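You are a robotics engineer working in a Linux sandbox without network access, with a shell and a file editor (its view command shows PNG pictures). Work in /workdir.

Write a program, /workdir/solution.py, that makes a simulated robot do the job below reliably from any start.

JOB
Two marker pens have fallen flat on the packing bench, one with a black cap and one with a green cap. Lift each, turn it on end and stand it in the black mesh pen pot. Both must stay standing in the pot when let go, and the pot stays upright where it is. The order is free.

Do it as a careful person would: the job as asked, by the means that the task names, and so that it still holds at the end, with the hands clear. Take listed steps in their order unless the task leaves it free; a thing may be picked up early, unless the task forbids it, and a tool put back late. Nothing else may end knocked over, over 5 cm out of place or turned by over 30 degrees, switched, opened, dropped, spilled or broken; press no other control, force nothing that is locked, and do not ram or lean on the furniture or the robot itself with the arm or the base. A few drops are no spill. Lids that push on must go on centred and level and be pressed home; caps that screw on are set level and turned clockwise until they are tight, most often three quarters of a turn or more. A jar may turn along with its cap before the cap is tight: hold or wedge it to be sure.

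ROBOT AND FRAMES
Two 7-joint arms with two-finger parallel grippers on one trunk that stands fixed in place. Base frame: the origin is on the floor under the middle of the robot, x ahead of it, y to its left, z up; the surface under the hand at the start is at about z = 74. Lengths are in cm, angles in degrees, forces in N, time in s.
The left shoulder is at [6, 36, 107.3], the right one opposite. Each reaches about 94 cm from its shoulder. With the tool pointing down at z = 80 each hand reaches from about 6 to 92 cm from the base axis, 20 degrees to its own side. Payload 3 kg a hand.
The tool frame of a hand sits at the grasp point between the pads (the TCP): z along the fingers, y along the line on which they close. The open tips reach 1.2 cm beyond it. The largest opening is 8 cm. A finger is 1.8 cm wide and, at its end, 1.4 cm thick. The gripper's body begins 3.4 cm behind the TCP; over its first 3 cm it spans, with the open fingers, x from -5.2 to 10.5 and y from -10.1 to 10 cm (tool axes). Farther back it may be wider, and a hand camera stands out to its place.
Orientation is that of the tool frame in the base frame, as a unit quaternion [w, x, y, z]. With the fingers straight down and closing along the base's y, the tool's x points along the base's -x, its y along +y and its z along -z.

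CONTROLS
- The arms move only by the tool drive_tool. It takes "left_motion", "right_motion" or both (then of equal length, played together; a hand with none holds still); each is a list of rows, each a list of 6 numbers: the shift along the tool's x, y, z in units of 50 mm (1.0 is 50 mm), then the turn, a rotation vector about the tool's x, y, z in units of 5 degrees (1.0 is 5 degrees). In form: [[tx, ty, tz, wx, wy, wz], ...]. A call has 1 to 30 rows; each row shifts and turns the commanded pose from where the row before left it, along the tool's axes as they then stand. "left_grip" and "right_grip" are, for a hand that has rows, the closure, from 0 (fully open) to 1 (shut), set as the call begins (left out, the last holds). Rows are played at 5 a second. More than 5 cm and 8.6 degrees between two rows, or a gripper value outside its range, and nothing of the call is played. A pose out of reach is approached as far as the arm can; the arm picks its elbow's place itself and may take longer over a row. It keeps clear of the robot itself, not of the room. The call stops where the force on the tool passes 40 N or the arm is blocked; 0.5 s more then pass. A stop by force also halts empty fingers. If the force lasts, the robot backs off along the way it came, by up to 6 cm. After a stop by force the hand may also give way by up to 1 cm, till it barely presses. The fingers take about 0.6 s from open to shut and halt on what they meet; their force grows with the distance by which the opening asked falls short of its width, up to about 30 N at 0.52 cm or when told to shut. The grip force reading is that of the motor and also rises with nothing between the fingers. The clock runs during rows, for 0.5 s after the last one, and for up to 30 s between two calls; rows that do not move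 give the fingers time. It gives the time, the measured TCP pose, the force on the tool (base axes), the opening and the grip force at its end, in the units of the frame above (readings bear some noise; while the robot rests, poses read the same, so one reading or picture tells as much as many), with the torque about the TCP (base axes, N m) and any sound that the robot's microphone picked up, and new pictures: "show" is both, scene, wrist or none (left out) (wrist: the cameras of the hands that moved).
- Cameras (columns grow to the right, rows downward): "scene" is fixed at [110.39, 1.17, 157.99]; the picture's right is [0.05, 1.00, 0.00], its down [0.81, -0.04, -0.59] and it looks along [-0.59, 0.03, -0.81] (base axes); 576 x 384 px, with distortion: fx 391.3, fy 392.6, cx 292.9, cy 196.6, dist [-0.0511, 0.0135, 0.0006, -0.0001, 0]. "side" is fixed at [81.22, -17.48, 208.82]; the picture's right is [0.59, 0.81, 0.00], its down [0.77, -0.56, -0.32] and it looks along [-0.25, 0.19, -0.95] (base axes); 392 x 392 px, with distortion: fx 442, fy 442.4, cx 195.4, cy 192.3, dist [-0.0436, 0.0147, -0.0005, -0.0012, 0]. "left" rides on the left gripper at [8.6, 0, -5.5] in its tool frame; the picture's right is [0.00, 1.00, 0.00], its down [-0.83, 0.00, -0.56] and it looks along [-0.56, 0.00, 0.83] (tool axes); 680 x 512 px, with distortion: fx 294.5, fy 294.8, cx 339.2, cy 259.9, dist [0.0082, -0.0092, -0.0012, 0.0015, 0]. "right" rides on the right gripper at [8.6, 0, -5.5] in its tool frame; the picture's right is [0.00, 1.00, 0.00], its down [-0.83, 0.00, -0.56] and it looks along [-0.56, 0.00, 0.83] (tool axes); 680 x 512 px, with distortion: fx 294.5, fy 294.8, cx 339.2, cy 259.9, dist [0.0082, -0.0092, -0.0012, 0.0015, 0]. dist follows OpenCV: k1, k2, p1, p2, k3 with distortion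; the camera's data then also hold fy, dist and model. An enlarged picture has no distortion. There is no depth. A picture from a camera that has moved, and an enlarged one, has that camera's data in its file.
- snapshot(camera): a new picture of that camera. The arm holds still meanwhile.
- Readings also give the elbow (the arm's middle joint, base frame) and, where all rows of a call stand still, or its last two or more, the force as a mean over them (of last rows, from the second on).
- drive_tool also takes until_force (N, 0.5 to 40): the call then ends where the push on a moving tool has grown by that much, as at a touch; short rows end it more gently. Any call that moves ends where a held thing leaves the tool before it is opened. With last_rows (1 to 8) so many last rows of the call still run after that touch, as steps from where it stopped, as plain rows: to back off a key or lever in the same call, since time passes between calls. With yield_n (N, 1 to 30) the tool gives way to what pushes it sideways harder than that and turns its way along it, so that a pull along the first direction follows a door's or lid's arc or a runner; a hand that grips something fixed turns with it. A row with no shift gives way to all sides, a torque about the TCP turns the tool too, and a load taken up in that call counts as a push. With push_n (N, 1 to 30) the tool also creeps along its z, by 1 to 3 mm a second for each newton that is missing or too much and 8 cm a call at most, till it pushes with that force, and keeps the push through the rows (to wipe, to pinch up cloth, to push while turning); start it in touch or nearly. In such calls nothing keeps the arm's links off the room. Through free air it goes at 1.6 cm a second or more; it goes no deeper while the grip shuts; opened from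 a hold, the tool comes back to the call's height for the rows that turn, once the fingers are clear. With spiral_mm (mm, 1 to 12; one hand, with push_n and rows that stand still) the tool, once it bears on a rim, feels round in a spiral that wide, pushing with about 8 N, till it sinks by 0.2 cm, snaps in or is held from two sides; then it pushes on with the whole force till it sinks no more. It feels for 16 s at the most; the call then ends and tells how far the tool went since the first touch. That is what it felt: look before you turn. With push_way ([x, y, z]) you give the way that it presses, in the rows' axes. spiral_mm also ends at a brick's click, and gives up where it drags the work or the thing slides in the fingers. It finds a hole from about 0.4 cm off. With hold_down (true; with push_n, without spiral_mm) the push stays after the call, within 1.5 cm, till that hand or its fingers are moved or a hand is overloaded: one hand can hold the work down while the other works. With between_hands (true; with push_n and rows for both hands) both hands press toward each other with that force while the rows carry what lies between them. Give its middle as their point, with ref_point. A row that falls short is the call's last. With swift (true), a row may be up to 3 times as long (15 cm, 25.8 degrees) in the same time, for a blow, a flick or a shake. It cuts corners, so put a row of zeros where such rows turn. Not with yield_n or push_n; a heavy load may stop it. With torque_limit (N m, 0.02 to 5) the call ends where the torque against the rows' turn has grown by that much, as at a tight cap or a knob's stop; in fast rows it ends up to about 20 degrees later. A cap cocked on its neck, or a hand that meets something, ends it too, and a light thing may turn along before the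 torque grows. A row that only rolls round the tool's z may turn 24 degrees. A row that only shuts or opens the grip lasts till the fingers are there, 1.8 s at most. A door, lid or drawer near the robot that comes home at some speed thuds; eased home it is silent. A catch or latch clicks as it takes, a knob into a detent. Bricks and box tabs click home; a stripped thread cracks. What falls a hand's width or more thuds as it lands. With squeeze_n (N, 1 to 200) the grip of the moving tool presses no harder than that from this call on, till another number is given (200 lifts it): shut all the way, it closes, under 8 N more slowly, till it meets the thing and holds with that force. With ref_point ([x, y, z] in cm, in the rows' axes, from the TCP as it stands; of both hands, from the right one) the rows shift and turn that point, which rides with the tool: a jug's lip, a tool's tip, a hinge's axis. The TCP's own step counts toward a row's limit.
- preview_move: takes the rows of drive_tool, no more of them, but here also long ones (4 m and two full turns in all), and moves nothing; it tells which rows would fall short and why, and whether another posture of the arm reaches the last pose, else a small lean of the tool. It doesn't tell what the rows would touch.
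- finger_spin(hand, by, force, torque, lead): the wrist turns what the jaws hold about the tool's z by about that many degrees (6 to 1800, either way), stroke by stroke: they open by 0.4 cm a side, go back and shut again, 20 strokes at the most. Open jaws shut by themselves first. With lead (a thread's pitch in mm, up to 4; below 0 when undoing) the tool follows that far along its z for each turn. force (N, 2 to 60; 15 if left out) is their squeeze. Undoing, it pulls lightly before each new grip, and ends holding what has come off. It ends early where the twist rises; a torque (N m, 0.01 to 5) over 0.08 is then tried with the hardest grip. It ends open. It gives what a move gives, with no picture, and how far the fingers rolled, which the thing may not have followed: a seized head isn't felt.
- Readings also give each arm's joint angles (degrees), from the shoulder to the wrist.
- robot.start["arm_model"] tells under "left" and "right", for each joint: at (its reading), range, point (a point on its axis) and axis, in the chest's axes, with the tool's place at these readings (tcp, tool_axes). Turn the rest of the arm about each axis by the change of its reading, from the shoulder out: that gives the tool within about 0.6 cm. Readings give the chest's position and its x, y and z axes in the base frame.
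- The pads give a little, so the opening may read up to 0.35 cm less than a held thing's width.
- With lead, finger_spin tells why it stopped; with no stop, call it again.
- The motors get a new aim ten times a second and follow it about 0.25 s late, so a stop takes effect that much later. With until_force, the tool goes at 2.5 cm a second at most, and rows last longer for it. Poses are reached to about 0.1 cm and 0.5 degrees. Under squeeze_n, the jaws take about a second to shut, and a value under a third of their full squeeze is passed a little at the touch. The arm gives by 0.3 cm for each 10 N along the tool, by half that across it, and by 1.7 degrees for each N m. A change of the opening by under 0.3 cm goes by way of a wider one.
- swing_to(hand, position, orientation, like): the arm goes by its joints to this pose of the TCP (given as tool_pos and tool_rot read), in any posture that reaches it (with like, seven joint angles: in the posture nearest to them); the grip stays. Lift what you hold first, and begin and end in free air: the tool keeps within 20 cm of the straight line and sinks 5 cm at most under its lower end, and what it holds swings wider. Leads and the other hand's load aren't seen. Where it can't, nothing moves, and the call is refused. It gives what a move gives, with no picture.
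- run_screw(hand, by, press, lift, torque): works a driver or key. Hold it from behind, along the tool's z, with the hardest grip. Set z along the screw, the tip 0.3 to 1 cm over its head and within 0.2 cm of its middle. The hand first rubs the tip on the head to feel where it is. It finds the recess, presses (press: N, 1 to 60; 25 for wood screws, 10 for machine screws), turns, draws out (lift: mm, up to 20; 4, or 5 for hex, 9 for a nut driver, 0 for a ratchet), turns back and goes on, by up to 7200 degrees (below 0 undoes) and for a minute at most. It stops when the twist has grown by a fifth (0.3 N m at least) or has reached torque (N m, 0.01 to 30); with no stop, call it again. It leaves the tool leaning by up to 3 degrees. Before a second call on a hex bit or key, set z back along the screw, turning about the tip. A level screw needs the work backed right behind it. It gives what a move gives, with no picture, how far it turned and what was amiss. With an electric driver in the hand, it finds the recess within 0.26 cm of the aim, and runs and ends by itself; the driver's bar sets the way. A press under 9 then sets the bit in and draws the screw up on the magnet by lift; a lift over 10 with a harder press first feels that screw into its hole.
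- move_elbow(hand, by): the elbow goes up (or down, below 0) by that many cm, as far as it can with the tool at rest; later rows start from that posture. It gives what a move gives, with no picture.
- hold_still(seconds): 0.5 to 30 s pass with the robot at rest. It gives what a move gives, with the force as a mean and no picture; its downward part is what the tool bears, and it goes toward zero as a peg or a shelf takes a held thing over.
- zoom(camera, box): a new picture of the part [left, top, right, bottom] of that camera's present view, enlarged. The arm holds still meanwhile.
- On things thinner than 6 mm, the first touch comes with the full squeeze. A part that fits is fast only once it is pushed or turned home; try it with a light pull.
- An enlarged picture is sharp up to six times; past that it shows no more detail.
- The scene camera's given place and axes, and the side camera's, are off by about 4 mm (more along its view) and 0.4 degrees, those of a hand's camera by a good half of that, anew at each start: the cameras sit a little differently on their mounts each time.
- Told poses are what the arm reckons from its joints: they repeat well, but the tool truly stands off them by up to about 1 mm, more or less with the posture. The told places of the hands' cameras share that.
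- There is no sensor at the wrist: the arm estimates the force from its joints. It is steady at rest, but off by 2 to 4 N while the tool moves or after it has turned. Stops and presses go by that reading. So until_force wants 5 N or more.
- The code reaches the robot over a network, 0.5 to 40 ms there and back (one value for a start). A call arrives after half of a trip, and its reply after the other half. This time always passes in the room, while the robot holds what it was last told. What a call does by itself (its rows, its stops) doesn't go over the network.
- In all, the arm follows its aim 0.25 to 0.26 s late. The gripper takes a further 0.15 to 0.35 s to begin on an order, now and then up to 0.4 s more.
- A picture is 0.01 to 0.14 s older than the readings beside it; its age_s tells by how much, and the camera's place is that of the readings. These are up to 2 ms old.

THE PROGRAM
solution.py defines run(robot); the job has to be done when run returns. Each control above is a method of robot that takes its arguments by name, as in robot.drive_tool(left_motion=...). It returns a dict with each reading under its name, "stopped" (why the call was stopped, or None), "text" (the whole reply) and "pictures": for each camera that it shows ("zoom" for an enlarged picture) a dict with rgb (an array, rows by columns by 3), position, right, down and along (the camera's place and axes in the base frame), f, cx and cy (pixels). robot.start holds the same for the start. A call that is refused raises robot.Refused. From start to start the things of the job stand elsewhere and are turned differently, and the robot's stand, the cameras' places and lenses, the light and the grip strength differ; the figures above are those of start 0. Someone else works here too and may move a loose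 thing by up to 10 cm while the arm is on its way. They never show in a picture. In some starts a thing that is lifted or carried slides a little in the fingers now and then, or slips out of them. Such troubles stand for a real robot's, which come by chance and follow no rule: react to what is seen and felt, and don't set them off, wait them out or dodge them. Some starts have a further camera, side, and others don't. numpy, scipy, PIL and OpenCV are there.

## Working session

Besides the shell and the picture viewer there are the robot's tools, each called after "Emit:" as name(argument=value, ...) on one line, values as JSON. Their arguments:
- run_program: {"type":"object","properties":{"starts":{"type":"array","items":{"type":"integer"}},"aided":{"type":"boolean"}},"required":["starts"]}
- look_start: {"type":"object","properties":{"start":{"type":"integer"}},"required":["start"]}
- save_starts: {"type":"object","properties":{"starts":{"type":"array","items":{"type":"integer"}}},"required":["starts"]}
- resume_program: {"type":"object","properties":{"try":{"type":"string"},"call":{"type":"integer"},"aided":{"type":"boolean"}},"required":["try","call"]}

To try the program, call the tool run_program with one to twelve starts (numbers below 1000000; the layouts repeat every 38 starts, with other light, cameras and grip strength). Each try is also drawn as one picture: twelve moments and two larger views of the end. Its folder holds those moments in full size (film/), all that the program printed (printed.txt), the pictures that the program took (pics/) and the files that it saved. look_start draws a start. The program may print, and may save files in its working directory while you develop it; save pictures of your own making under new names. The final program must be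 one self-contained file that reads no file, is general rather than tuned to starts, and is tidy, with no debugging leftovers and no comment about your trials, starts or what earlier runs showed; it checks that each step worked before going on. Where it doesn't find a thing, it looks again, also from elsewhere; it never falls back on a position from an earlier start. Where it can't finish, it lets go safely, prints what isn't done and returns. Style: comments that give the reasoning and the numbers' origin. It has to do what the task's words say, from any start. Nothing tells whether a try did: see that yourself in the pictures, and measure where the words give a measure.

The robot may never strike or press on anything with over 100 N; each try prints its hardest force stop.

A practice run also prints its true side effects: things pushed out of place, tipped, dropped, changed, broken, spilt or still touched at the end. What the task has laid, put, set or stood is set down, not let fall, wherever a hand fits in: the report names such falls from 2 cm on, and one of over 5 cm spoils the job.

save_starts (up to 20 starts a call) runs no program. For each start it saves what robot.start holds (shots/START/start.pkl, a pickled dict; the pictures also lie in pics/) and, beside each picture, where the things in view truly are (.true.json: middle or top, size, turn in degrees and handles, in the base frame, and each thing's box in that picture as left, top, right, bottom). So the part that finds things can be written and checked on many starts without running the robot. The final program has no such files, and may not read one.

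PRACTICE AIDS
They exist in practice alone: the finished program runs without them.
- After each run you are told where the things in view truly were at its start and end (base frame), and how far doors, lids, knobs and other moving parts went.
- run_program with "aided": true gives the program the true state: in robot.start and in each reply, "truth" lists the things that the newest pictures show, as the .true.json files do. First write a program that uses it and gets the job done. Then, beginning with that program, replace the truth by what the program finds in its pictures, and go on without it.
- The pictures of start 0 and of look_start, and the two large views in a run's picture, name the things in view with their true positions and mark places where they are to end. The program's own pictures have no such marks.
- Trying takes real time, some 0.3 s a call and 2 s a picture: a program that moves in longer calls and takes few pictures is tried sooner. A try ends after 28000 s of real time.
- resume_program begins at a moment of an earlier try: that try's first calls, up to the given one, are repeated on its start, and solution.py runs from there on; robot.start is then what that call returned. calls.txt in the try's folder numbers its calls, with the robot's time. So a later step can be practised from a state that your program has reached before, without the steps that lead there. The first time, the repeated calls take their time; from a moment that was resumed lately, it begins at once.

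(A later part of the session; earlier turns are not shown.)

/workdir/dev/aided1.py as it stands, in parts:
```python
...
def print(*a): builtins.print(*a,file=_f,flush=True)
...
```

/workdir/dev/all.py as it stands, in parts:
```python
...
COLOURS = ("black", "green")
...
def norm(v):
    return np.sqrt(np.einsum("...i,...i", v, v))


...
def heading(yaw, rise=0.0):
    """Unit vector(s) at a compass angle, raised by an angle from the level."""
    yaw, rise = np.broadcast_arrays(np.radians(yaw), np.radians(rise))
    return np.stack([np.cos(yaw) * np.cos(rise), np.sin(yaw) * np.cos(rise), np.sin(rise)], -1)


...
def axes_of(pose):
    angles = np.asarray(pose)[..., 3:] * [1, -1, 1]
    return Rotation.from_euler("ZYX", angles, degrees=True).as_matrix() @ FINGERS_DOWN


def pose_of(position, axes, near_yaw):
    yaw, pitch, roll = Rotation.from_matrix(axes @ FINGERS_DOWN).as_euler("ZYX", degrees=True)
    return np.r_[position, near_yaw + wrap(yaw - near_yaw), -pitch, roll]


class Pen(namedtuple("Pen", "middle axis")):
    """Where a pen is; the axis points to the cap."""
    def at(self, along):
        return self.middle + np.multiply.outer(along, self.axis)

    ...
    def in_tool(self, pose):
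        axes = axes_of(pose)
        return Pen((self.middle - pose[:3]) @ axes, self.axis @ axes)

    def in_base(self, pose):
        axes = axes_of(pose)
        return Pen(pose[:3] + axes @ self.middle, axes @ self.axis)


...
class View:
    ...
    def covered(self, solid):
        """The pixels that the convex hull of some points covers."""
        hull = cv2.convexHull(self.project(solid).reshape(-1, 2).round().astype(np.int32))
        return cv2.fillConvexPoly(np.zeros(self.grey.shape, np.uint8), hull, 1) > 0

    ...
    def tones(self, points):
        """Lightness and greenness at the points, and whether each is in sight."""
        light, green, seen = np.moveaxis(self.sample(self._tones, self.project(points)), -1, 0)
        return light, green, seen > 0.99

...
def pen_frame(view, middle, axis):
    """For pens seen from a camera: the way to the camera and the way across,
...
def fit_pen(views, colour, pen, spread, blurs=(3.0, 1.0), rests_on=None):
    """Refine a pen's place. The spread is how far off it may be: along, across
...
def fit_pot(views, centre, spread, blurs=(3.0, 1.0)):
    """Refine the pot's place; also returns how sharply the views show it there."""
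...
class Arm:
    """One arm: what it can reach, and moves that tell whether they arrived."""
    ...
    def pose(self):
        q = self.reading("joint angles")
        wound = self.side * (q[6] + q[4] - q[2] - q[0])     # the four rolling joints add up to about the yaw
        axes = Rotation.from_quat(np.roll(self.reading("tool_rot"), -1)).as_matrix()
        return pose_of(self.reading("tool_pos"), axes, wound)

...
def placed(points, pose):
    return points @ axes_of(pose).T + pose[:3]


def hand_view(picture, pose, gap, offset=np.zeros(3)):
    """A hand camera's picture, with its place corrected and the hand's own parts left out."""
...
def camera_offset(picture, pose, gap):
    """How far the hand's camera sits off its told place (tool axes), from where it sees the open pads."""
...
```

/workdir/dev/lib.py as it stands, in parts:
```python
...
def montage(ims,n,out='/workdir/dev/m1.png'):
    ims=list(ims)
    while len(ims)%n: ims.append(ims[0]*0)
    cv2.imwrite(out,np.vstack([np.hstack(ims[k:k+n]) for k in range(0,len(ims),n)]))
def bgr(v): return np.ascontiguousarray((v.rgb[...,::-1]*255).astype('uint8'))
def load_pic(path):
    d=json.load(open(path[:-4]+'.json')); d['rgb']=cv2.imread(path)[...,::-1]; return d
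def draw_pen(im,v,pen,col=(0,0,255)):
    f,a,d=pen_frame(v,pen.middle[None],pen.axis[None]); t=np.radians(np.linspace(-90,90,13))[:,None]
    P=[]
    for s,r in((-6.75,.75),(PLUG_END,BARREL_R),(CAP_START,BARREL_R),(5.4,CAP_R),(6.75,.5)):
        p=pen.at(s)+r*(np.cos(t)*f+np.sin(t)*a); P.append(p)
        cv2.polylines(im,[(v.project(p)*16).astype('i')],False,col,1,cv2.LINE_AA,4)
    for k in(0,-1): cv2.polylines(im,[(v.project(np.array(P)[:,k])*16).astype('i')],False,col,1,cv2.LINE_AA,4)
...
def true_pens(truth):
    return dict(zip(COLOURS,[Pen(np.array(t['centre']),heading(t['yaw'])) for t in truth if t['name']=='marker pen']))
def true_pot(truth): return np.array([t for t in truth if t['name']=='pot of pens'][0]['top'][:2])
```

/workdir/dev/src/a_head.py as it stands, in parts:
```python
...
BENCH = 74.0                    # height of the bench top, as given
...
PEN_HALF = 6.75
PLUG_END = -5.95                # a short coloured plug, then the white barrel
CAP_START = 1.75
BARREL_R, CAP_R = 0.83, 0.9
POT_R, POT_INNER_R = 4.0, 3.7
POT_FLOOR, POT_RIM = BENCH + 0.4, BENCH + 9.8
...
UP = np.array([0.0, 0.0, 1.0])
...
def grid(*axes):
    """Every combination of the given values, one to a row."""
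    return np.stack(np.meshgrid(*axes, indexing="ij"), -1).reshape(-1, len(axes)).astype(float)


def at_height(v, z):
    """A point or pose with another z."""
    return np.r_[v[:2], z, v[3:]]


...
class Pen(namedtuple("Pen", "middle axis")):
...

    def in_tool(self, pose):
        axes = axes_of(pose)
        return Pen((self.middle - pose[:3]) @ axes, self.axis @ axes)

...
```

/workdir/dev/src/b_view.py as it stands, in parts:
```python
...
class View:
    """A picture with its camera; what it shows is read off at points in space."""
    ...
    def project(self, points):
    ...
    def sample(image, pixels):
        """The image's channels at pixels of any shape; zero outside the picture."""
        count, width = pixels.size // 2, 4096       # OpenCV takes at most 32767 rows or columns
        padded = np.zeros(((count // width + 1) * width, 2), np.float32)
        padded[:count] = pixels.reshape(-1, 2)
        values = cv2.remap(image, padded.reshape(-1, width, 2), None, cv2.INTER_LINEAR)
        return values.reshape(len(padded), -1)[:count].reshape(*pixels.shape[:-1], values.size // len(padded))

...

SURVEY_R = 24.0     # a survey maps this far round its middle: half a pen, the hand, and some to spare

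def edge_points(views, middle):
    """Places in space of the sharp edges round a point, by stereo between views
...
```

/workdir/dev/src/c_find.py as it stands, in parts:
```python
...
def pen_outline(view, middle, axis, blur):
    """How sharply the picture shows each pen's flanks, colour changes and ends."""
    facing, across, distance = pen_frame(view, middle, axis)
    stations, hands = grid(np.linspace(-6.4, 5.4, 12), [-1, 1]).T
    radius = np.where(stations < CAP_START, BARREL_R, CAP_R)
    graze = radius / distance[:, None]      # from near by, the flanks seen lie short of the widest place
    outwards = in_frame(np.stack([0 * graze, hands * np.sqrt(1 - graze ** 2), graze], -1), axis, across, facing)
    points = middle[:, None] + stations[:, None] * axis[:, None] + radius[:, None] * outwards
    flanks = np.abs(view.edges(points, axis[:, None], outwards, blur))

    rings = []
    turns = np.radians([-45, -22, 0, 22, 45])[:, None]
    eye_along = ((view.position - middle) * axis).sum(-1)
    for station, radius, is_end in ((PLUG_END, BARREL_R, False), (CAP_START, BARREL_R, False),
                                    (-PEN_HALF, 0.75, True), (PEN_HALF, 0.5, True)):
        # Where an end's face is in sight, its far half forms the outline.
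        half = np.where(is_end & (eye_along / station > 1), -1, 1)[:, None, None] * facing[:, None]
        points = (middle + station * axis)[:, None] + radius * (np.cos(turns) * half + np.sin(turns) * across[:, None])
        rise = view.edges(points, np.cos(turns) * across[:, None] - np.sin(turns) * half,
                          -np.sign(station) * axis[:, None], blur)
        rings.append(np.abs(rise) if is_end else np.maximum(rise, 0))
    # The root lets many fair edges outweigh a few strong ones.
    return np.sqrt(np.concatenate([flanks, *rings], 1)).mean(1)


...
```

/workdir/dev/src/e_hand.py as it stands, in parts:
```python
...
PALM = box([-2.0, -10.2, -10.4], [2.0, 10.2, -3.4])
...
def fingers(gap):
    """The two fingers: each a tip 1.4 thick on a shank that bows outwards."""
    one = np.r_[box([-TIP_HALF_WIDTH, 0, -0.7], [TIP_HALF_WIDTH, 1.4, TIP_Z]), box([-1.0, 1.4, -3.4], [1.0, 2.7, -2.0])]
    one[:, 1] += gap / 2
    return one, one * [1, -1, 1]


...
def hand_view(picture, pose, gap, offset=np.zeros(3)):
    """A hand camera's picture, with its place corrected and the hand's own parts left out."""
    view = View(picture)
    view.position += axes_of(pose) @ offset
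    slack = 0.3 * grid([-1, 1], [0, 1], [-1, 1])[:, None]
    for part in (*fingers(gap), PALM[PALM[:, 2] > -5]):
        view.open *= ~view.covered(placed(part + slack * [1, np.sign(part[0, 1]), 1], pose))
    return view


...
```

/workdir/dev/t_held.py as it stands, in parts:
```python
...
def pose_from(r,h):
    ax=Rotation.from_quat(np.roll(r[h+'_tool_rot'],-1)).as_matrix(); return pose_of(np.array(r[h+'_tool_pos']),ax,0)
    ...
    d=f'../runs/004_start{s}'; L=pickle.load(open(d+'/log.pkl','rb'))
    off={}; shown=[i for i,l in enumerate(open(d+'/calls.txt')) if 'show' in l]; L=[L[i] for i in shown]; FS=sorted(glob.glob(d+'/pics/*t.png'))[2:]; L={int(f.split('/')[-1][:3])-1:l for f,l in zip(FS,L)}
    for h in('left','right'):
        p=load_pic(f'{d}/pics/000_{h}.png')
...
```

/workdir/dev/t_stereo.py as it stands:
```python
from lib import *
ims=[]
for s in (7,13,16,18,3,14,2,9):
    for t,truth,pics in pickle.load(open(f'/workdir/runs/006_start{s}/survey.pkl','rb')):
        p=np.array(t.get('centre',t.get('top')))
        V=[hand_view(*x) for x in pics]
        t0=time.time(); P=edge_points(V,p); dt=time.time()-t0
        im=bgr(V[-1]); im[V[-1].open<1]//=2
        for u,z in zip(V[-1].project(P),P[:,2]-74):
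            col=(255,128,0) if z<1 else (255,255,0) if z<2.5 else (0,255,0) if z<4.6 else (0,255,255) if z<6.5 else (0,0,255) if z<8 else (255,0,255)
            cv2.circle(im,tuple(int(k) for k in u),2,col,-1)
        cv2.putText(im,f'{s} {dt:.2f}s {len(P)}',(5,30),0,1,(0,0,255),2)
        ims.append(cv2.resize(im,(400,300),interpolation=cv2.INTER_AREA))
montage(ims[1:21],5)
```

```bash
cd /workdir/dev; python - <<'E'
s=open('t_held.py').read()
s=s.replace("shown=[i for i,l in enumerate(open(d+'/calls.txt')) if 'show' in l]; L=[L[i] for i in shown]; FS=sorted(glob.glob(d+'/pics/*t.png'))[2:]; L={int(f.split('/')[-1][:3])-1:l for f,l in zip(FS,L)}\n",
"""FS=sorted(glob.glob(d+'/pics/*t.png'))[2:]; it=iter(L); L={}
    for f in FS:
        h=f.split('_')[-1][:-4]; c=json.load(open(f[:-4]+'.json'))['position']
        L[int(f.split('/')[-1][:3])-1]=next(l for l in it if l[0]==h and norm(placed(np.array([8.6,0,-5.5]),pose_from(l[2],h))-c)<.07)
""")
open('t_held.py','w').write(s)
E
python t_held.py
```

```text
Traceback (most recent call last):
  File "/workdir/dev/t_held.py", line 10, in <module>
    L[int(f.split('/')[-1][:3])-1]=next(l for l in it if l[0]==h and norm(placed(np.array([8.6,0,-5.5]),pose_from(l[2],h))-c)<.07)
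                                   ~~~~^^^^^^^^^^^^^^^^^^^^^^^^^^^^^^^^^^^^^^^^^^^^^^^^^^^^^^^^^^^^^^^^^^^^^^^^^^^^^^^^^^^^^^^^^^^
StopIteration
```

```bash
cd /workdir/dev; python - <<'E'
from lib import *
L=pickle.load(open('../runs/004_start126/log.pkl','rb'))
print(L[0][2]['text'][-200:]); print('--'); print(L[1][2]['text'][-300:]); print(len(L),[('truth' in l[2], l[0][0], l[2][l[0]+'_tool_pos'][2]) for l in L][:16])
class R: pass
for s in range(0,20,3):
    r=R(); r.start=pickle.load(open(f'../shots/{s}/start.pkl','rb')); a=Arm(r,'left'); p=r.start['pictures']['left']
    print(s,(p['position']-a.pose[:3])@axes_of(a.pose),p['along']@axes_of(a.pose),p['f'],p['rgb'].shape)
E
```

```text
.21, -37.6, 138.92]
right joints allow a turn about the tool's z of: [190.0, -240.0]
chest position: [-0.02, 0.01, 107.31]
chest axes: [[1.0, -0.0001, 0.0], [0.0001, 1.0, -0.0001], [0.0, 0.0001, 1.0]]
--
ripper_force: 0.1
right_joint angles: [-3.6, -28.6, -14.4, 151.4, -8.2, 56.8, -11.7]
right_elbow: [-2.2, -37.49, 138.89]
left joints allow a turn about the tool's z of: [160.0, -160.0]
chest position: [-0.03, 0.01, 107.31]
chest axes: [[1.0, 0.0, 0.0001], [0.0, 1.0, -0.0001], [-0.0001, 0.0001, 1.0]]
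28 [(True, 'r', 103.93), (True, 'l', 83.01), (True, 'l', 77.99), (True, 'l', 75.69), (True, 'l', 75.67), (True, 'l', 89.97), (True, 'l', 99.48), (True, 'l', 97.39), (True, 'l', 90.56), (True, 'l', 85.68), (True, 'l', 85.68), (True, 'l', 97.66), (True, 'l', 104.5), (True, 'l', 103.77), (True, 'r', 92.96), (True, 'r', 82.96)]
0 [ 8.6  -0.03 -5.5 ] [-0.56 -0.    0.83] 294.5 (512, 680, 3)
3 [ 8.6  -0.02 -5.47] [-0.56  0.    0.83] 294.5 (512, 680, 3)
6 [ 8.57  0.03 -5.48] [-0.56  0.    0.83] 294.5 (512, 680, 3)
9 [ 8.6  -0.01 -5.5 ] [-0.56  0.    0.83] 294.5 (512, 680, 3)
12 [ 8.5   0.02 -5.52] [-0.56  0.    0.83] 294.5 (512, 680, 3)
15 [ 8.56  0.05 -5.49] [-0.56  0.    0.83] 294.5 (512, 680, 3)
18 [ 8.55 -0.03 -5.47] [-0.56  0.    0.83] 294.5 (512, 680, 3)
```

```bash
cd /workdir/dev; sed -i 's/-c)<.07)/-c)<.4)/' t_held.py; python t_held.py
```

```text
126 {'left': array([ 0.23, -0.05, -0.09]), 'right': array([-0.1 ,  0.02, -0.16])}
25 z90 p-42 true [2.71 0.07 3.39] | [-0.08 -0.15  0.15] g52.2 q0.90 0.11s | [-0.36 -0.13  0.25] g55.6 q0.90 0.10s 
26 z99 p46 true [2.73 0.2  3.36] | [-0.05 -0.21  0.17] g51.7 q0.92 0.11s pot [-0.29 -0.37] 0.47 | [-0.23 -0.27  0.12] g53.0 q0.90 0.11s pot [-0.11 -0.32] 0.46 
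28 z99 p51 true [2.83 0.18 3.33] | [-0.16 -0.14  0.21] g51.8 q0.89 0.10s pot [-0.34 -0.34] 0.37 | [-0.47 -0.16  0.33] g55.5 q0.88 0.10s pot [-0.21 -0.27] 0.36 
29 z97 p51 true [2.82 0.24 3.36] | [-0.17 -0.19  0.26] g52.2 q0.84 0.09s pot [-0.25 -0.25] 0.28 | [-0.03 -0.14 -0.23] g48.3 q0.84 0.09s pot [-0.13 -0.2 ] 0.24 
30 z91 p51 true [2.8  0.18 3.4 ] | [-0.06 -0.13  0.18] g50.9 q0.81 0.10s pot [-0.26 -0.24] 0.31 | [-0.03 -0.14 -0.24] g48.8 q0.81 0.10s pot [-0.01 -0.04] 0.32 
32 z86 p51 true [2.82 0.17 3.33] | [ 0.05 -0.06 -0.11] g48.6 q0.74 0.10s pot [-0.33 -0.25] 0.17 | [-0.08 -0.07 -0.2 ] g49.1 q0.74 0.10s pot [-0.18 -0.31] 0.15 Traceback (most recent call last):
  File "/workdir/dev/t_held.py", line 15, in <module>
    k=[int(f.split('/')[-1][:3]) for f in sorted(glob.glob(f'{d}/pics/*_{h}.png'))][1]
      ~~~~~~~~~~~~~~~~~~~~~~~~~~~~~~~~~~~~~~~~~~~~~~~~~~~~~~~~~~~~~~~~~~~~~~~~~~~~~^^^
IndexError: list index out of range
```

```bash
cd /workdir/dev; cat > held_data.py <<'E'
from lib import *
def pose_from(r,h):
    ax=Rotation.from_quat(np.roll(r[h+'_tool_rot'],-1)).as_matrix(); return pose_of(np.array(r[h+'_tool_pos']),ax,0)
D=[]
for s in (126,129,164,167,88,202,205,50,53,91):
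    d=f'../runs/004_start{s}'
    if not os.path.exists(d+'/log.pkl'): continue
    L=pickle.load(open(d+'/log.pkl','rb'))
    off={}; FS=sorted(glob.glob(d+'/pics/*t.png'))[2:]; it=iter(L)
    for f in FS:
        h=f.split('_')[-1][:-4]; p1=load_pic(f)
        r=next((l for l in it if l[0]==h and norm(placed(np.array([8.6,0,-5.5]),pose_from(l[2],h))-p1['position'])<.4),None)
        if r is None: break
        r=r[2]; po=pose_from(r,h)
        if h not in off:
            p=load_pic(f'{d}/pics/000_{h}.png'); cam=np.array([p['right'],p['down'],p['along']])
            c1=np.array([p1['right'],p1['down'],p1['along']]); T=cam.T@c1
            off[h]=camera_offset(p,pose_of(np.array(p['position'])+T@(po[:3]-p1['position']),T@axes_of(po),0),7.99)
        D.append(dict(s=s,k=int(f.split('/')[-1][:3]),pic=p1,pose=po,gap=r[h+'_finger_gap'],off=off[h],truth=r['truth']))
pickle.dump(D,open('held.pkl','wb'))
E
python held_data.py; cat > t_held.py <<'E'
from lib import *
import lib
D=pickle.load(open('held.pkl','rb')); ims=[]; seen=set()
c0=climb; lib.climb=lambda a,b,c,rounds=14,count=160: c0(a,b,c,rounds,count)
for d in D:
    pose,gap=d['pose'],d['gap']
    if not 1<gap<2.2 or pose[2]<88: continue
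    pens=[t for t in d['truth'] if t['name']=='marker pen']; i=np.argmin([norm(t['centre']-pose[:3]) for t in pens]); t=pens[i]
    if norm(t['centre']-pose[:3])>7: continue
    o=f'{d["s"]} {d["k"]} z{pose[2]:.0f} p{pose[4]:.0f} true {(t["centre"]-pose[:3])@axes_of(pose)} '
    v=hand_view(d['pic'],pose,gap,d['off']); dd=np.array([np.sin(np.radians(48)),0,np.cos(np.radians(48))]); t0=time.time()
    p,q=max([fit_pen([v],COLOURS[i],Pen(np.array([2.7,0,3.4]),dd*e).in_base(pose),[.5,.15,.4,1,4],(6,1.5)) for e in(1,-1)],key=lambda x:x[1])
    pt=p.in_tool(pose)
    o+=f'| {(p.middle-t["centre"])@axes_of(pose)} g{np.degrees(np.arctan(pt.axis[0]/pt.axis[2])):.1f} {np.sign(pt.axis[0]):.0f} q{q:.2f} {time.time()-t0:.2f}s '
    if pose[4]>20:
        c,q=fit_pot([v],true_pot(d['truth'])+[.3,-.3],.6,(6,2)); o+=f'pot {c-true_pot(d["truth"])} {q:.2f} '
    print(o)
    if (i,np.sign(pt.axis[0])) not in seen:
        seen.add((i,np.sign(pt.axis[0]))); im=(255*(bgr(v)/255)**.6).astype('uint8'); im2=im.copy(); draw_pen(im2,v,p)
        ims+=[cv2.resize(x[40:500,290:390],None,fx=2.2,fy=2.2,interpolation=cv2.INTER_CUBIC) for x in(im,im2)]
montage(ims,len(ims))
E
python t_held.py
```

```text
126 25 z90 p-42 true [2.71 0.07 3.39] | [-0.36 -0.14  0.24] g55.7 -1 q0.92 0.21s 
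126 26 z99 p46 true [2.73 0.2  3.36] | [-0.19 -0.24  0.07] g52.4 -1 q0.91 0.21s pot [-0.11 -0.32] 0.46 
126 28 z99 p51 true [2.83 0.18 3.33] | [-0.46 -0.16  0.33] g55.5 -1 q0.89 0.21s pot [-0.21 -0.27] 0.36 
126 29 z97 p51 true [2.82 0.24 3.36] | [ 0.09 -0.25 -0.38] g46.2 -1 q0.87 0.22s pot [-0.13 -0.2 ] 0.24 
126 30 z91 p51 true [2.8  0.18 3.4 ] | [-0.08 -0.15 -0.17] g49.8 -1 q0.81 0.23s pot [-0.01 -0.04] 0.32 
129 8 z90 p-42 true [ 2.67 -0.06  3.34] | [-0.53  0.08  0.51] g59.2 -1 q0.86 0.20s 
129 10 z99 p38 true [2.76 0.02 3.35] | [-0.19  0.16  0.01] g51.5 -1 q0.88 0.21s pot [-0.01 -0.06] 0.30 
129 12 z99 p40 true [2.62 0.04 3.48] | [-0.12  0.12 -0.04] g51.9 -1 q0.90 0.22s pot [-0.13  0.01] 0.32 
129 13 z97 p40 true [2.67 0.03 3.48] | [-0.25  0.09  0.08] g54.8 -1 q1.00 0.21s pot [0.13 0.12] 0.24 
129 14 z91 p40 true [ 2.75 -0.03  3.52] | [-0.5   0.15  0.28] g60.2 -1 q0.89 0.20s pot [-0.09  0.05] 0.29 
164 7 z90 p-42 true [ 2.68 -0.01  3.44] | [-0.69  0.04  0.74] g60.5 -1 q0.89 0.20s 
164 9 z100 p40 true [ 2.59 -0.1   3.47] | [-0.48  0.17  0.43] g56.8 -1 q0.93 0.20s pot [0.02 0.12] 0.32 
164 11 z97 p40 true [ 2.61 -0.1   3.45] | [-0.33  0.16  0.19] g53.3 -1 q1.01 0.19s pot [-0.06  0.04] 0.26 
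164 12 z91 p40 true [ 2.61 -0.12  3.36] | [-0.05  0.2  -0.04] g48.7 -1 q0.95 0.20s pot [ 0.05 -0.14] 0.30 
164 24 z90 p-42 true [2.7  0.13 3.36] | [-0.14 -0.23  0.56] g52.6 1 q0.83 0.19s 
164 26 z99 p51 true [2.77 0.05 3.35] | [-0.04 -0.01  0.23] g50.6 1 q0.76 0.19s pot [-0.18 -0.03] 0.34 
164 27 z97 p51 true [2.77 0.08 3.38] | [-0.03 -0.06  0.22] g50.4 1 q0.80 0.20s pot [-0.17 -0.01] 0.22 
164 29 z91 p51 true [2.76 0.07 3.36] | [-0.01 -0.01  0.08] g53.8 1 q0.72 0.20s pot [-0.11 -0.03] 0.32 
167 8 z90 p-42 true [2.73 0.02 3.43] | [-0.22  0.14  0.07] g52.4 -1 q0.90 0.19s 
167 10 z99 p38 true [2.74 0.07 3.47] | [-0.16  0.08  0.01] g51.3 -1 q0.91 0.19s pot [-0.17 -0.27] 0.30 
167 12 z99 p40 true [2.74 0.11 3.41] | [-0.21  0.02  0.14] g53.8 -1 q0.92 0.19s pot [-0.2  -0.15] 0.34 
167 13 z97 p40 true [2.76 0.12 3.49] | [-0.09  0.05 -0.07] g51.1 -1 q0.98 0.19s pot [ 0.   -0.03] 0.25 
167 14 z91 p40 true [2.73 0.1  3.51] | [-0.18  0.    0.01] g52.7 -1 q0.87 0.19s pot [-0.16 -0.09] 0.35 
167 26 z90 p-42 true [2.65 0.02 3.27] | [-0.05 -0.12  0.61] g53.0 1 q0.81 0.20s 
167 27 z99 p51 true [2.69 0.09 3.29] | [-0.07 -0.2   0.34] g49.1 1 q0.73 0.21s pot [-0.22 -0.23] 0.37 
167 29 z97 p51 true [2.68 0.09 3.27] | [ 0.12 -0.15 -0.08] g49.3 1 q0.57 0.19s pot [-0.11 -0.15] 0.30 
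167 30 z91 p51 true [2.75 0.1  3.32] | [ 0.11 -0.17 -0.22] g50.6 1 q0.48 0.19s pot [-0.13 -0.09] 0.37 
88 26 z90 p-42 true [2.68 0.02 3.58] | [-0.47 -0.17  0.43] g59.9 -1 q0.86 0.21s 
88 27 z99 p49 true [ 2.75 -0.16  3.45] | [-0.04 -0.06 -0.08] g50.3 -1 q0.87 0.21s pot [-0.23 -0.11] 0.34 
88 29 z99 p51 true [ 2.7  -0.14  3.54] | [-0.18 -0.03  0.14] g54.4 -1 q0.90 0.22s pot [-0.35 -0.11] 0.38 
88 30 z97 p51 true [ 2.75 -0.17  3.51] | [-0.54 -0.01  0.56] g61.3 -1 q0.87 0.21s pot [-0.26 -0.06] 0.27 
88 31 z91 p51 true [ 2.77 -0.13  3.59] | [-0.36 -0.04  0.28] g59.4 -1 q0.80 0.20s pot [-0.15  0.05] 0.34 
205 8 z90 p-42 true [2.69 0.02 3.4 ] | [-0.33  0.05  0.13] g53.9 -1 q0.93 0.18s 
53 8 z90 p-42 true [ 2.75 -0.09  3.38] | [-0.43  0.18  0.35] g54.7 -1 q0.93 0.20s 
91 9 z90 p-42 true [2.74 0.03 3.41] | [-0.24  0.08  0.08] g51.6 -1 q0.90 0.19s 
```

View /workdir/dev/m1.png

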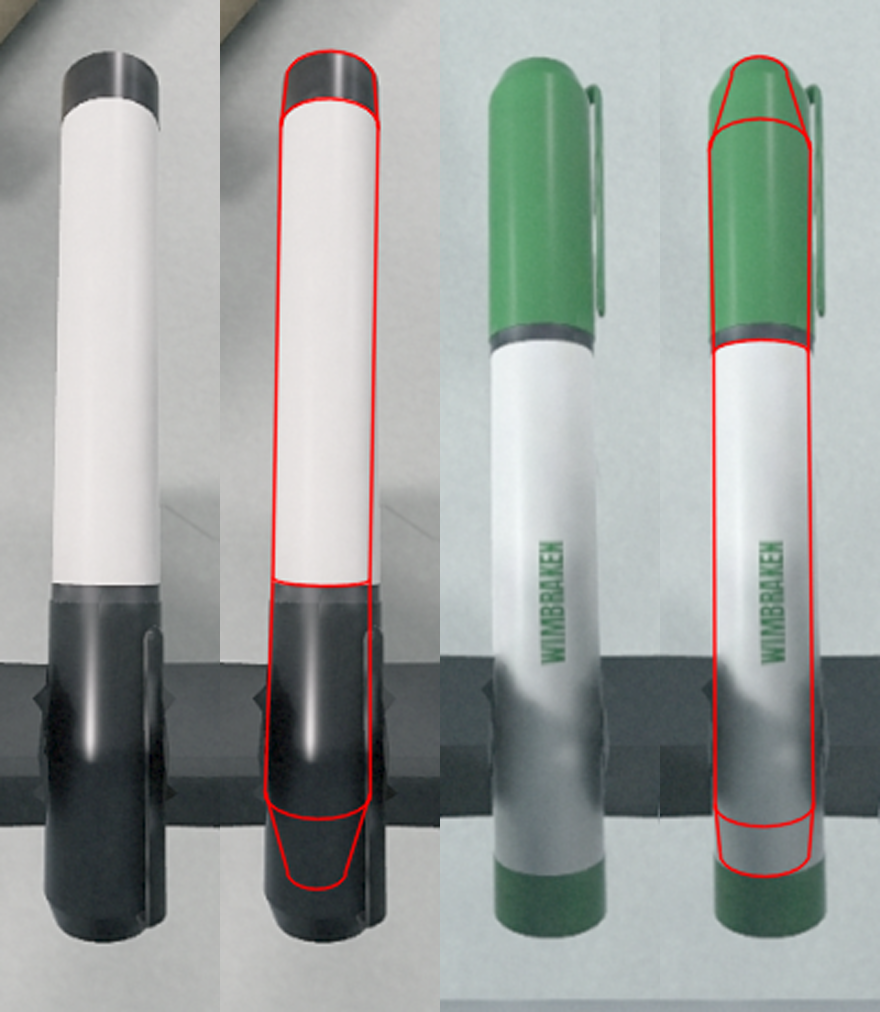

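```bash
cd /workdir/dev; cat > t_held2.py <<'E'
from lib import *
D=pickle.load(open('held.pkl','rb')); ims=[]
for d in D:
    pose,gap=d['pose'],d['gap']
    if not 1<gap<2.2 or pose[2]<88 or pose[4]>0: continue
    pens=[t for t in d['truth'] if t['name']=='marker pen']; i=np.argmin([norm(t['centre']-pose[:3]) for t in pens]); t=pens[i]
    if norm(t['centre']-pose[:3])>7: continue
    v=hand_view(d['pic'],pose,gap,d['off'])
    p=Pen(np.array(t['centre']),heading(t['yaw']))
    f,a,_=pen_frame(v,p.middle[None],p.axis[None])
    S=np.arange(-8,8,.02); l=v.tones(p.at(S)+.8*f+.2*a)[0]; g=np.abs(np.gradient(l))
    print(d['s'],d['k'],[round(S[m][g[m].argmax()],2) for m in[abs(S-c)<w for c,w in((-6.95,.5),(-5.9,.45),(1.75,.6),(6.75,.9))]],np.sign(p.in_tool(pose).axis[0]))
    im=(255*(bgr(v)/255)**.6).astype('uint8'); im[v.open<1,0]=255; draw_pen(im,v,p)
    ims+=[cv2.resize(im[40:510,295:385],None,fx=2,fy=2,interpolation=cv2.INTER_CUBIC)]
montage(ims,len(ims))
E
python t_held2.py
```

```text
126 25 [np.float64(-6.8), np.float64(-6.0), np.float64(1.92), np.float64(6.82)] -1.0
129 8 [np.float64(-6.7), np.float64(-5.94), np.float64(1.86), np.float64(6.76)] -1.0
164 7 [np.float64(-6.66), np.float64(-5.86), np.float64(1.9), np.float64(6.76)] -1.0
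164 24 [np.float64(-6.76), np.float64(-5.98), np.float64(1.8), np.float64(6.62)] 1.0
167 8 [np.float64(-6.66), np.float64(-5.94), np.float64(1.9), np.float64(6.74)] -1.0
167 26 [np.float64(-6.64), np.float64(-5.88), np.float64(1.92), np.float64(6.84)] 1.0
88 26 [np.float64(-6.92), np.float64(-6.12), np.float64(1.92), np.float64(6.92)] -1.0
205 8 [np.float64(-6.66), np.float64(-5.9), np.float64(1.94), np.float64(6.86)] -1.0
53 8 [np.float64(-6.58), np.float64(-5.82), np.float64(1.88), np.float64(6.7)] -1.0
91 9 [np.float64(-6.66), np.float64(-5.88), np.float64(1.92), np.float64(6.8)] -1.0
```

View /workdir/dev/m1.png

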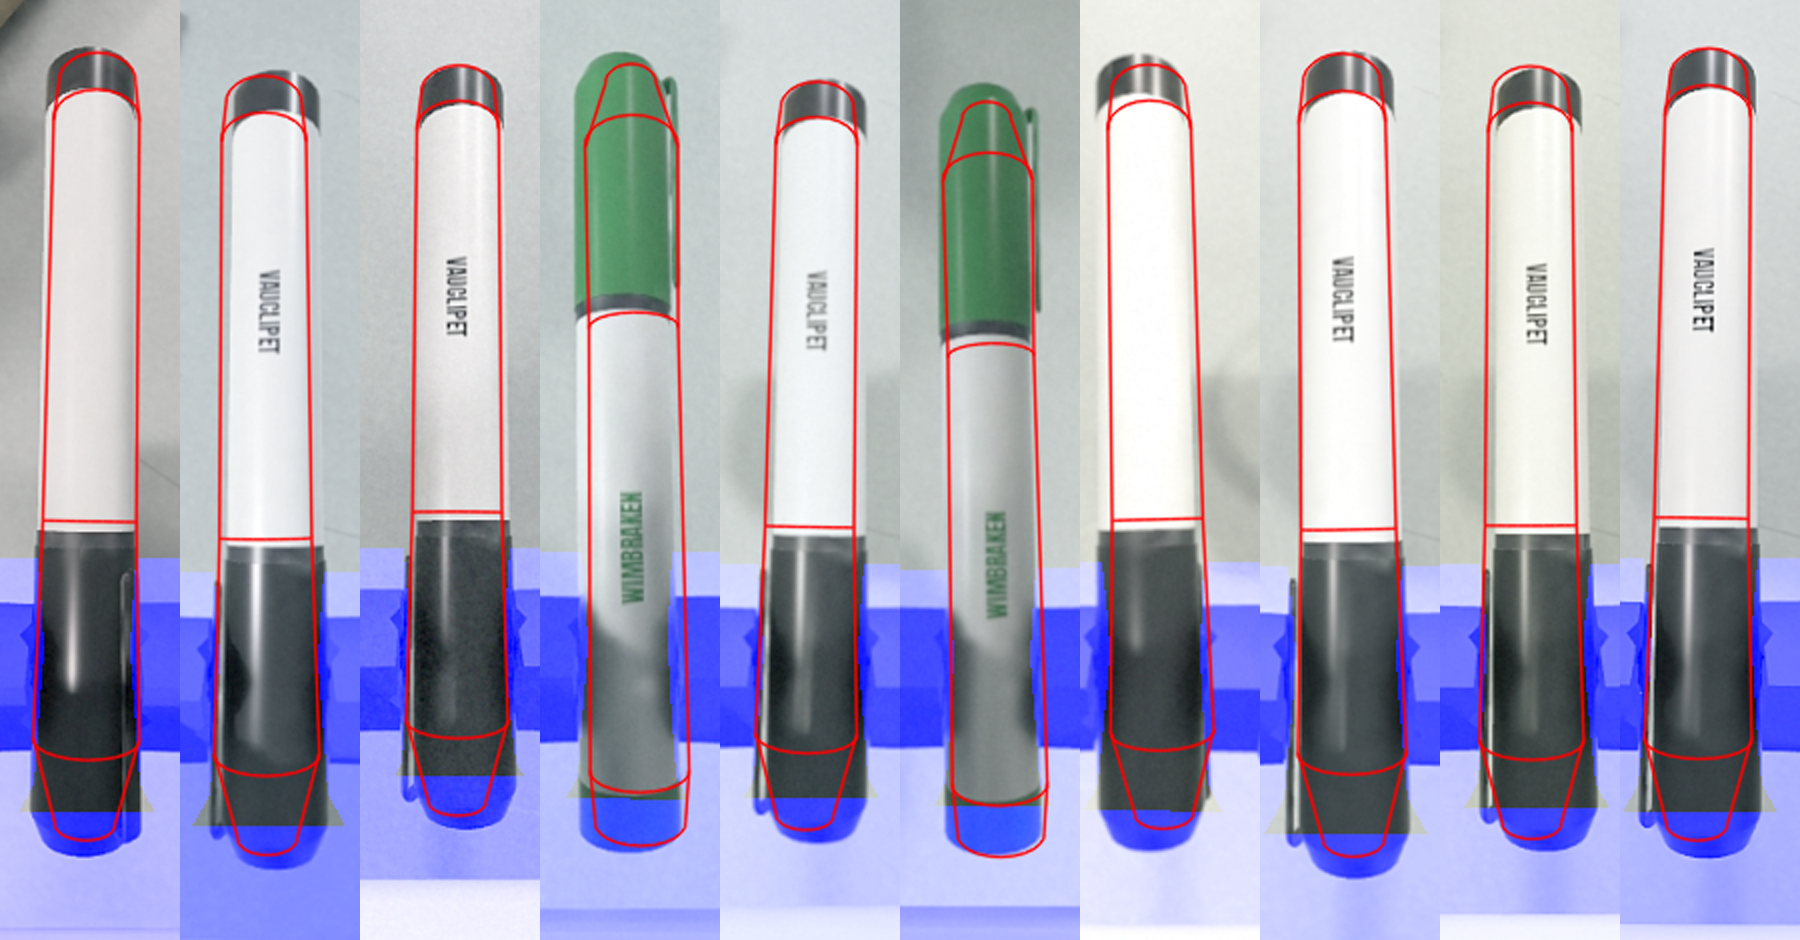

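```bash
cd /workdir/dev; python - <<'E'
s=open('src/e_hand.py').read()
s=s.replace('''    slack = 0.3 * grid([-1, 1], [0, 1], [-1, 1])[:, None]
    for part in (*fingers(gap), PALM[PALM[:, 2] > -5]):
        view.open *= ~view.covered(placed(part + slack * [1, np.sign(part[0, 1]), 1], pose))
''','''    palm_face = grid([-1.3, 1.3], [-10, 10], [-3.4, -5.0])      # its rounded edge hides less than PALM would
    for part in (*fingers(gap), palm_face):
        view.open *= ~view.covered(placed(part, pose))
''')
open('src/e_hand.py','w').write(s)
s=open('src/a_head.py').read()
s=s.replace("CAP_START = 1.75","CAP_START = 1.9").replace("BARREL_R, CAP_R = 0.83, 0.9","BARREL_R, CAP_R, CAP_TIP_R = 0.84, 0.9, 0.67")
open('src/a_head.py','w').write(s)
s=open('src/c_find.py').read()
s=s.replace("(-PEN_HALF, 0.75, True), (PEN_HALF, 0.5, True)","(-PEN_HALF, BARREL_R, True), (PEN_HALF, CAP_TIP_R, True)")
open('src/c_find.py','w').write(s)
s=open('lib.py').read()
s=s.replace("(-6.75,.75)","(-6.75,BARREL_R)").replace("(5.4,CAP_R),(6.75,.5)","(6.1,CAP_R),(6.75,CAP_TIP_R)")
open('lib.py','w').write(s)
E
python t_held.py | cut -d'|' -f2
```

```text
 [ 0.07 -0.07 -0.14] g47.6 -1 q0.98 0.21s 
 [ 0.07 -0.2  -0.09] g47.5 -1 q0.96 0.18s pot [-0.11 -0.32] 0.46 
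 [-0.03 -0.2  -0.04] g47.3 -1 q0.98 0.18s pot [-0.21 -0.27] 0.36 
 [-0.   -0.25 -0.05] g47.2 -1 q0.94 0.18s pot [-0.13 -0.2 ] 0.24 
 [ 0.01 -0.16 -0.09] g47.6 -1 q0.90 0.17s pot [-0.01 -0.04] 0.32 
 [ 0.1   0.13 -0.08] g46.8 -1 q0.94 0.17s 
 [-0.16  0.16 -0.24] g51.2 -1 q0.91 0.17s pot [-0.01 -0.06] 0.30 
 [ 0.08  0.07 -0.11] g48.4 -1 q0.96 0.18s pot [-0.13  0.01] 0.32 
 [ 0.06  0.05 -0.12] g48.6 -1 q1.03 0.17s pot [0.13 0.12] 0.24 
 [ 0.01  0.19 -0.14] g48.0 -1 q0.97 0.17s pot [-0.09  0.05] 0.29 
 [ 0.03  0.12 -0.06] g46.7 -1 q0.99 0.17s 
 [-0.24  0.18 -0.25] g52.6 -1 q0.98 0.17s pot [0.02 0.12] 0.32 
 [ 0.05  0.18 -0.09] g46.3 -1 q1.09 0.18s pot [-0.06  0.04] 0.26 
 [0.03 0.16 0.04] g45.9 -1 q1.01 0.17s pot [ 0.05 -0.14] 0.30 
 [-0.03 -0.2  -0.09] g49.1 1 q0.88 0.18s 
 [-0.09 -0.06 -0.04] g48.5 1 q0.91 0.18s pot [-0.18 -0.03] 0.34 
 [-0.08 -0.1  -0.08] g49.2 1 q0.92 0.17s pot [-0.17 -0.01] 0.22 
 [-0.17 -0.08 -0.08] g50.7 1 q0.84 0.18s pot [-0.11 -0.03] 0.32 
 [ 0.06  0.12 -0.1 ] g47.0 -1 q0.99 0.17s 
 [ 0.07  0.1  -0.12] g47.1 -1 q0.96 0.18s pot [-0.17 -0.27] 0.30 
 [ 0.13  0.05 -0.09] g47.1 -1 q0.94 0.17s pot [-0.2  -0.15] 0.34 
 [ 0.09  0.06 -0.15] g47.2 -1 q1.03 0.17s pot [ 0.   -0.03] 0.25 
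 [-0.12  0.05 -0.28] g51.4 -1 q0.89 0.19s pot [-0.16 -0.09] 0.35 
 [ 0.06 -0.1  -0.05] g50.0 1 q0.94 0.17s 
 [-0.03 -0.14 -0.05] g48.7 1 q0.92 0.16s pot [-0.22 -0.23] 0.37 
 [-0.03 -0.18 -0.08] g49.9 1 q0.96 0.16s pot [-0.11 -0.15] 0.30 
 [-0.12 -0.21 -0.13] g49.6 1 q0.93 0.19s pot [-0.13 -0.09] 0.37 
 [ 0.19 -0.2  -0.26] g47.1 -1 q0.96 0.19s 
 [ 0.12 -0.04 -0.11] g47.0 -1 q0.92 0.19s pot [-0.23 -0.11] 0.34 
 [ 0.23 -0.06 -0.2 ] g46.9 -1 q0.98 0.20s pot [-0.35 -0.11] 0.38 
 [ 0.15 -0.01 -0.18] g47.2 -1 q0.95 0.20s pot [-0.26 -0.06] 0.27 
 [ 0.13 -0.09 -0.25] g47.4 -1 q0.86 0.20s pot [-0.15  0.05] 0.34 
 [ 0.05  0.08 -0.16] g46.9 -1 q1.00 0.19s 
 [-0.01  0.21 -0.02] g46.8 -1 q1.01 0.19s 
 [ 0.05  0.06 -0.11] g46.4 -1 q0.98 0.18s 
```

View /workdir/dev/m1.png

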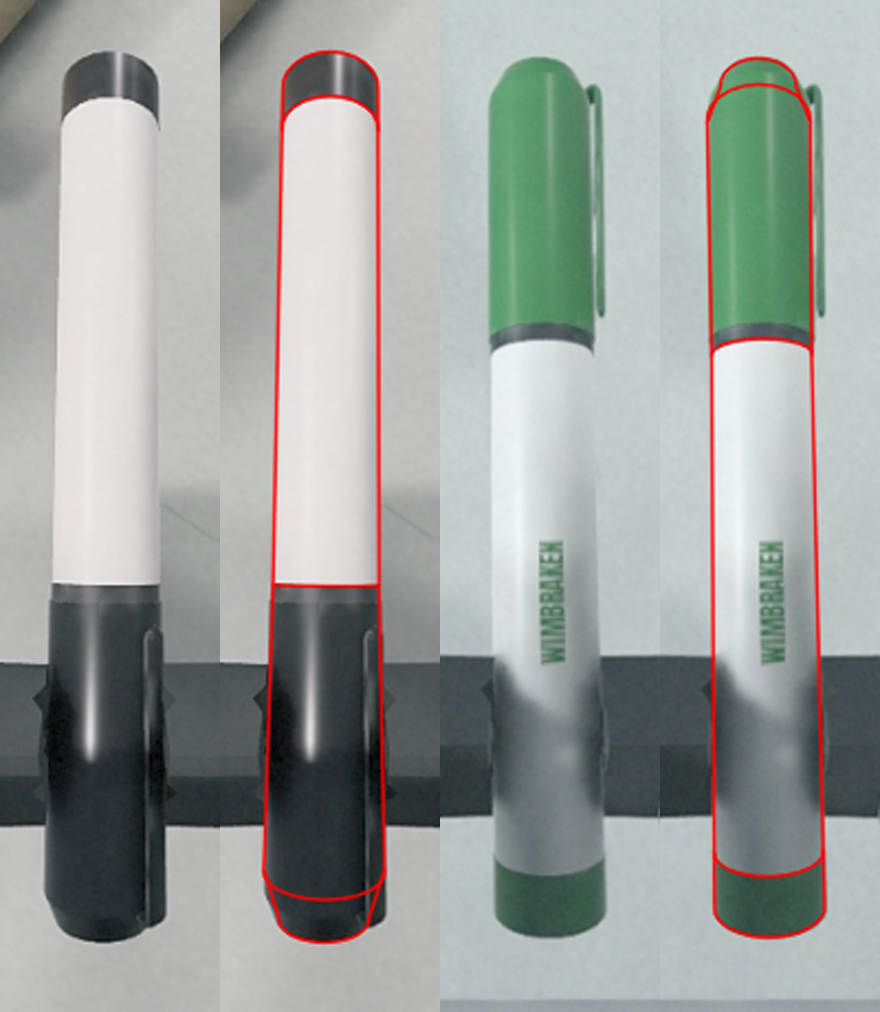

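```bash
cd /workdir/dev; python - <<'E'
s=open('src/b_view.py').read()
i=s.index('SURVEY_R = ')
s=s[:i]+'''def edge_points(views, middle, known):
    """Places in space of the sharp edges round a point, by stereo between level
    views of one hand's camera. Each edge in the last view gets the height at
    which the other views show the same edge. Known solids are left out."""
    cell, level = 0.12, BENCH + 5       # about one pixel, on a plane half as high as the things
    ticks = np.arange(-25, 25, cell)    # half a pen, the hand, and some to spare
    plan = (grid(ticks, ticks, [0]) + at_height(middle, level)).reshape(len(ticks), len(ticks), 3)
    slopes = []
    for view in views:
        light, _, seen = view.tones(plan)
        seen = cv2.erode(seen.astype(np.float32), np.ones((11, 11)))
        slopes.append(np.dstack([*np.gradient(cv2.GaussianBlur(light, (0, 0), 1.0)), seen]))

    def local(a, b):
        return cv2.blur(a[..., 0] * b[..., 0] + a[..., 1] * b[..., 1], (7, 7))

    eye, own = views[-1].position, slopes[-1]
    own_energy = local(own, own)
    heights = BENCH + np.arange(-1.2, 15.0, 0.3)
    matches = np.ones((len(heights), *own_energy.shape), np.float32)
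    for match, z in zip(matches, heights):
        witnesses = 0
        for view, slope in zip(views[:-1], slopes[:-1]):
            # The cameras are level with each other, so parallax is a plain shift.
            shift = (eye - view.position) * (z - level) / (eye[2] - z) / cell
            other = cv2.warpAffine(slope, np.array([[1, 0, -shift[1]], [0, 1, -shift[0]]]), match.shape)
            seen = other[..., 2] > 0.99
            np.minimum(match, 2 * local(own, other) / (own_energy + local(other, other) + 1e-9), out=match, where=seen)
            witnesses = witnesses + seen
        match *= witnesses >= 2         # one view alone cannot place an edge that runs along its baseline
    keep = (matches.max(0) > 0.75) & (norm(own[..., :2]) * own[..., 2] > 0.015)     # grain slopes less
    for solid in known:
        keep &= View.sample(views[-1].covered(solid).astype(np.float32), views[-1].project(plan))[..., 0] == 0
    z = heights[matches.argmax(0)[keep]]
    points = eye + (plan[keep] - eye) * ((eye[2] - z) / (eye[2] - level))[:, None]
    # Stray matches stand alone, while a true edge has dozens of points to the centimetre.
    points = points[cKDTree(points).query_ball_point(points, 1.0, return_length=True) >= 25]
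    return np.unique(np.round(points / 0.4), axis=0) * 0.4


'''
open('src/b_view.py','w').write(s)
s=open('src/a_head.py').read()
s=s.replace('''    def in_tool(self, pose):''','''    def skin(self, margin=0.0):
        """Points over the pen's surface, or over a sleeve round it."""
        across = np.linalg.svd(self.axis[None])[2][1:]
        ring = (CAP_R + margin) * heading(np.arange(0, 360, 30))[:, :2] @ across
        return (self.at(np.linspace(-1, 1, 28) * (PEN_HALF + margin))[:, None] + ring).reshape(-1, 3)

    def in_tool(self, pose):''')
s=s.rstrip()+'''


def pot_skin(centre, margin=0.0):
    """Points round the pot's rim and foot, or round a sleeve over it."""
    ring = np.r_[centre, 0] + (POT_INNER_R + margin) * heading(np.arange(0, 360, 5))
    return np.r_[ring + (POT_RIM + margin / 2) * UP, ring + BENCH * UP]


'''
open('src/a_head.py','w').write(s)
s=open('t_stereo.py').read()
s=s.replace("edge_points(V,p)","edge_points(V,p,[q.skin(.7) for q in true_pens(truth).values()]+[pot_skin(np.array(x['top'][:2]),1.2) for x in truth if x['name']=='pot of pens'])").replace("z<1 else","z<1.2 else")
open('t_stereo.py','w').write(s)
E
python t_stereo.py
```

```text
(no output)
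```

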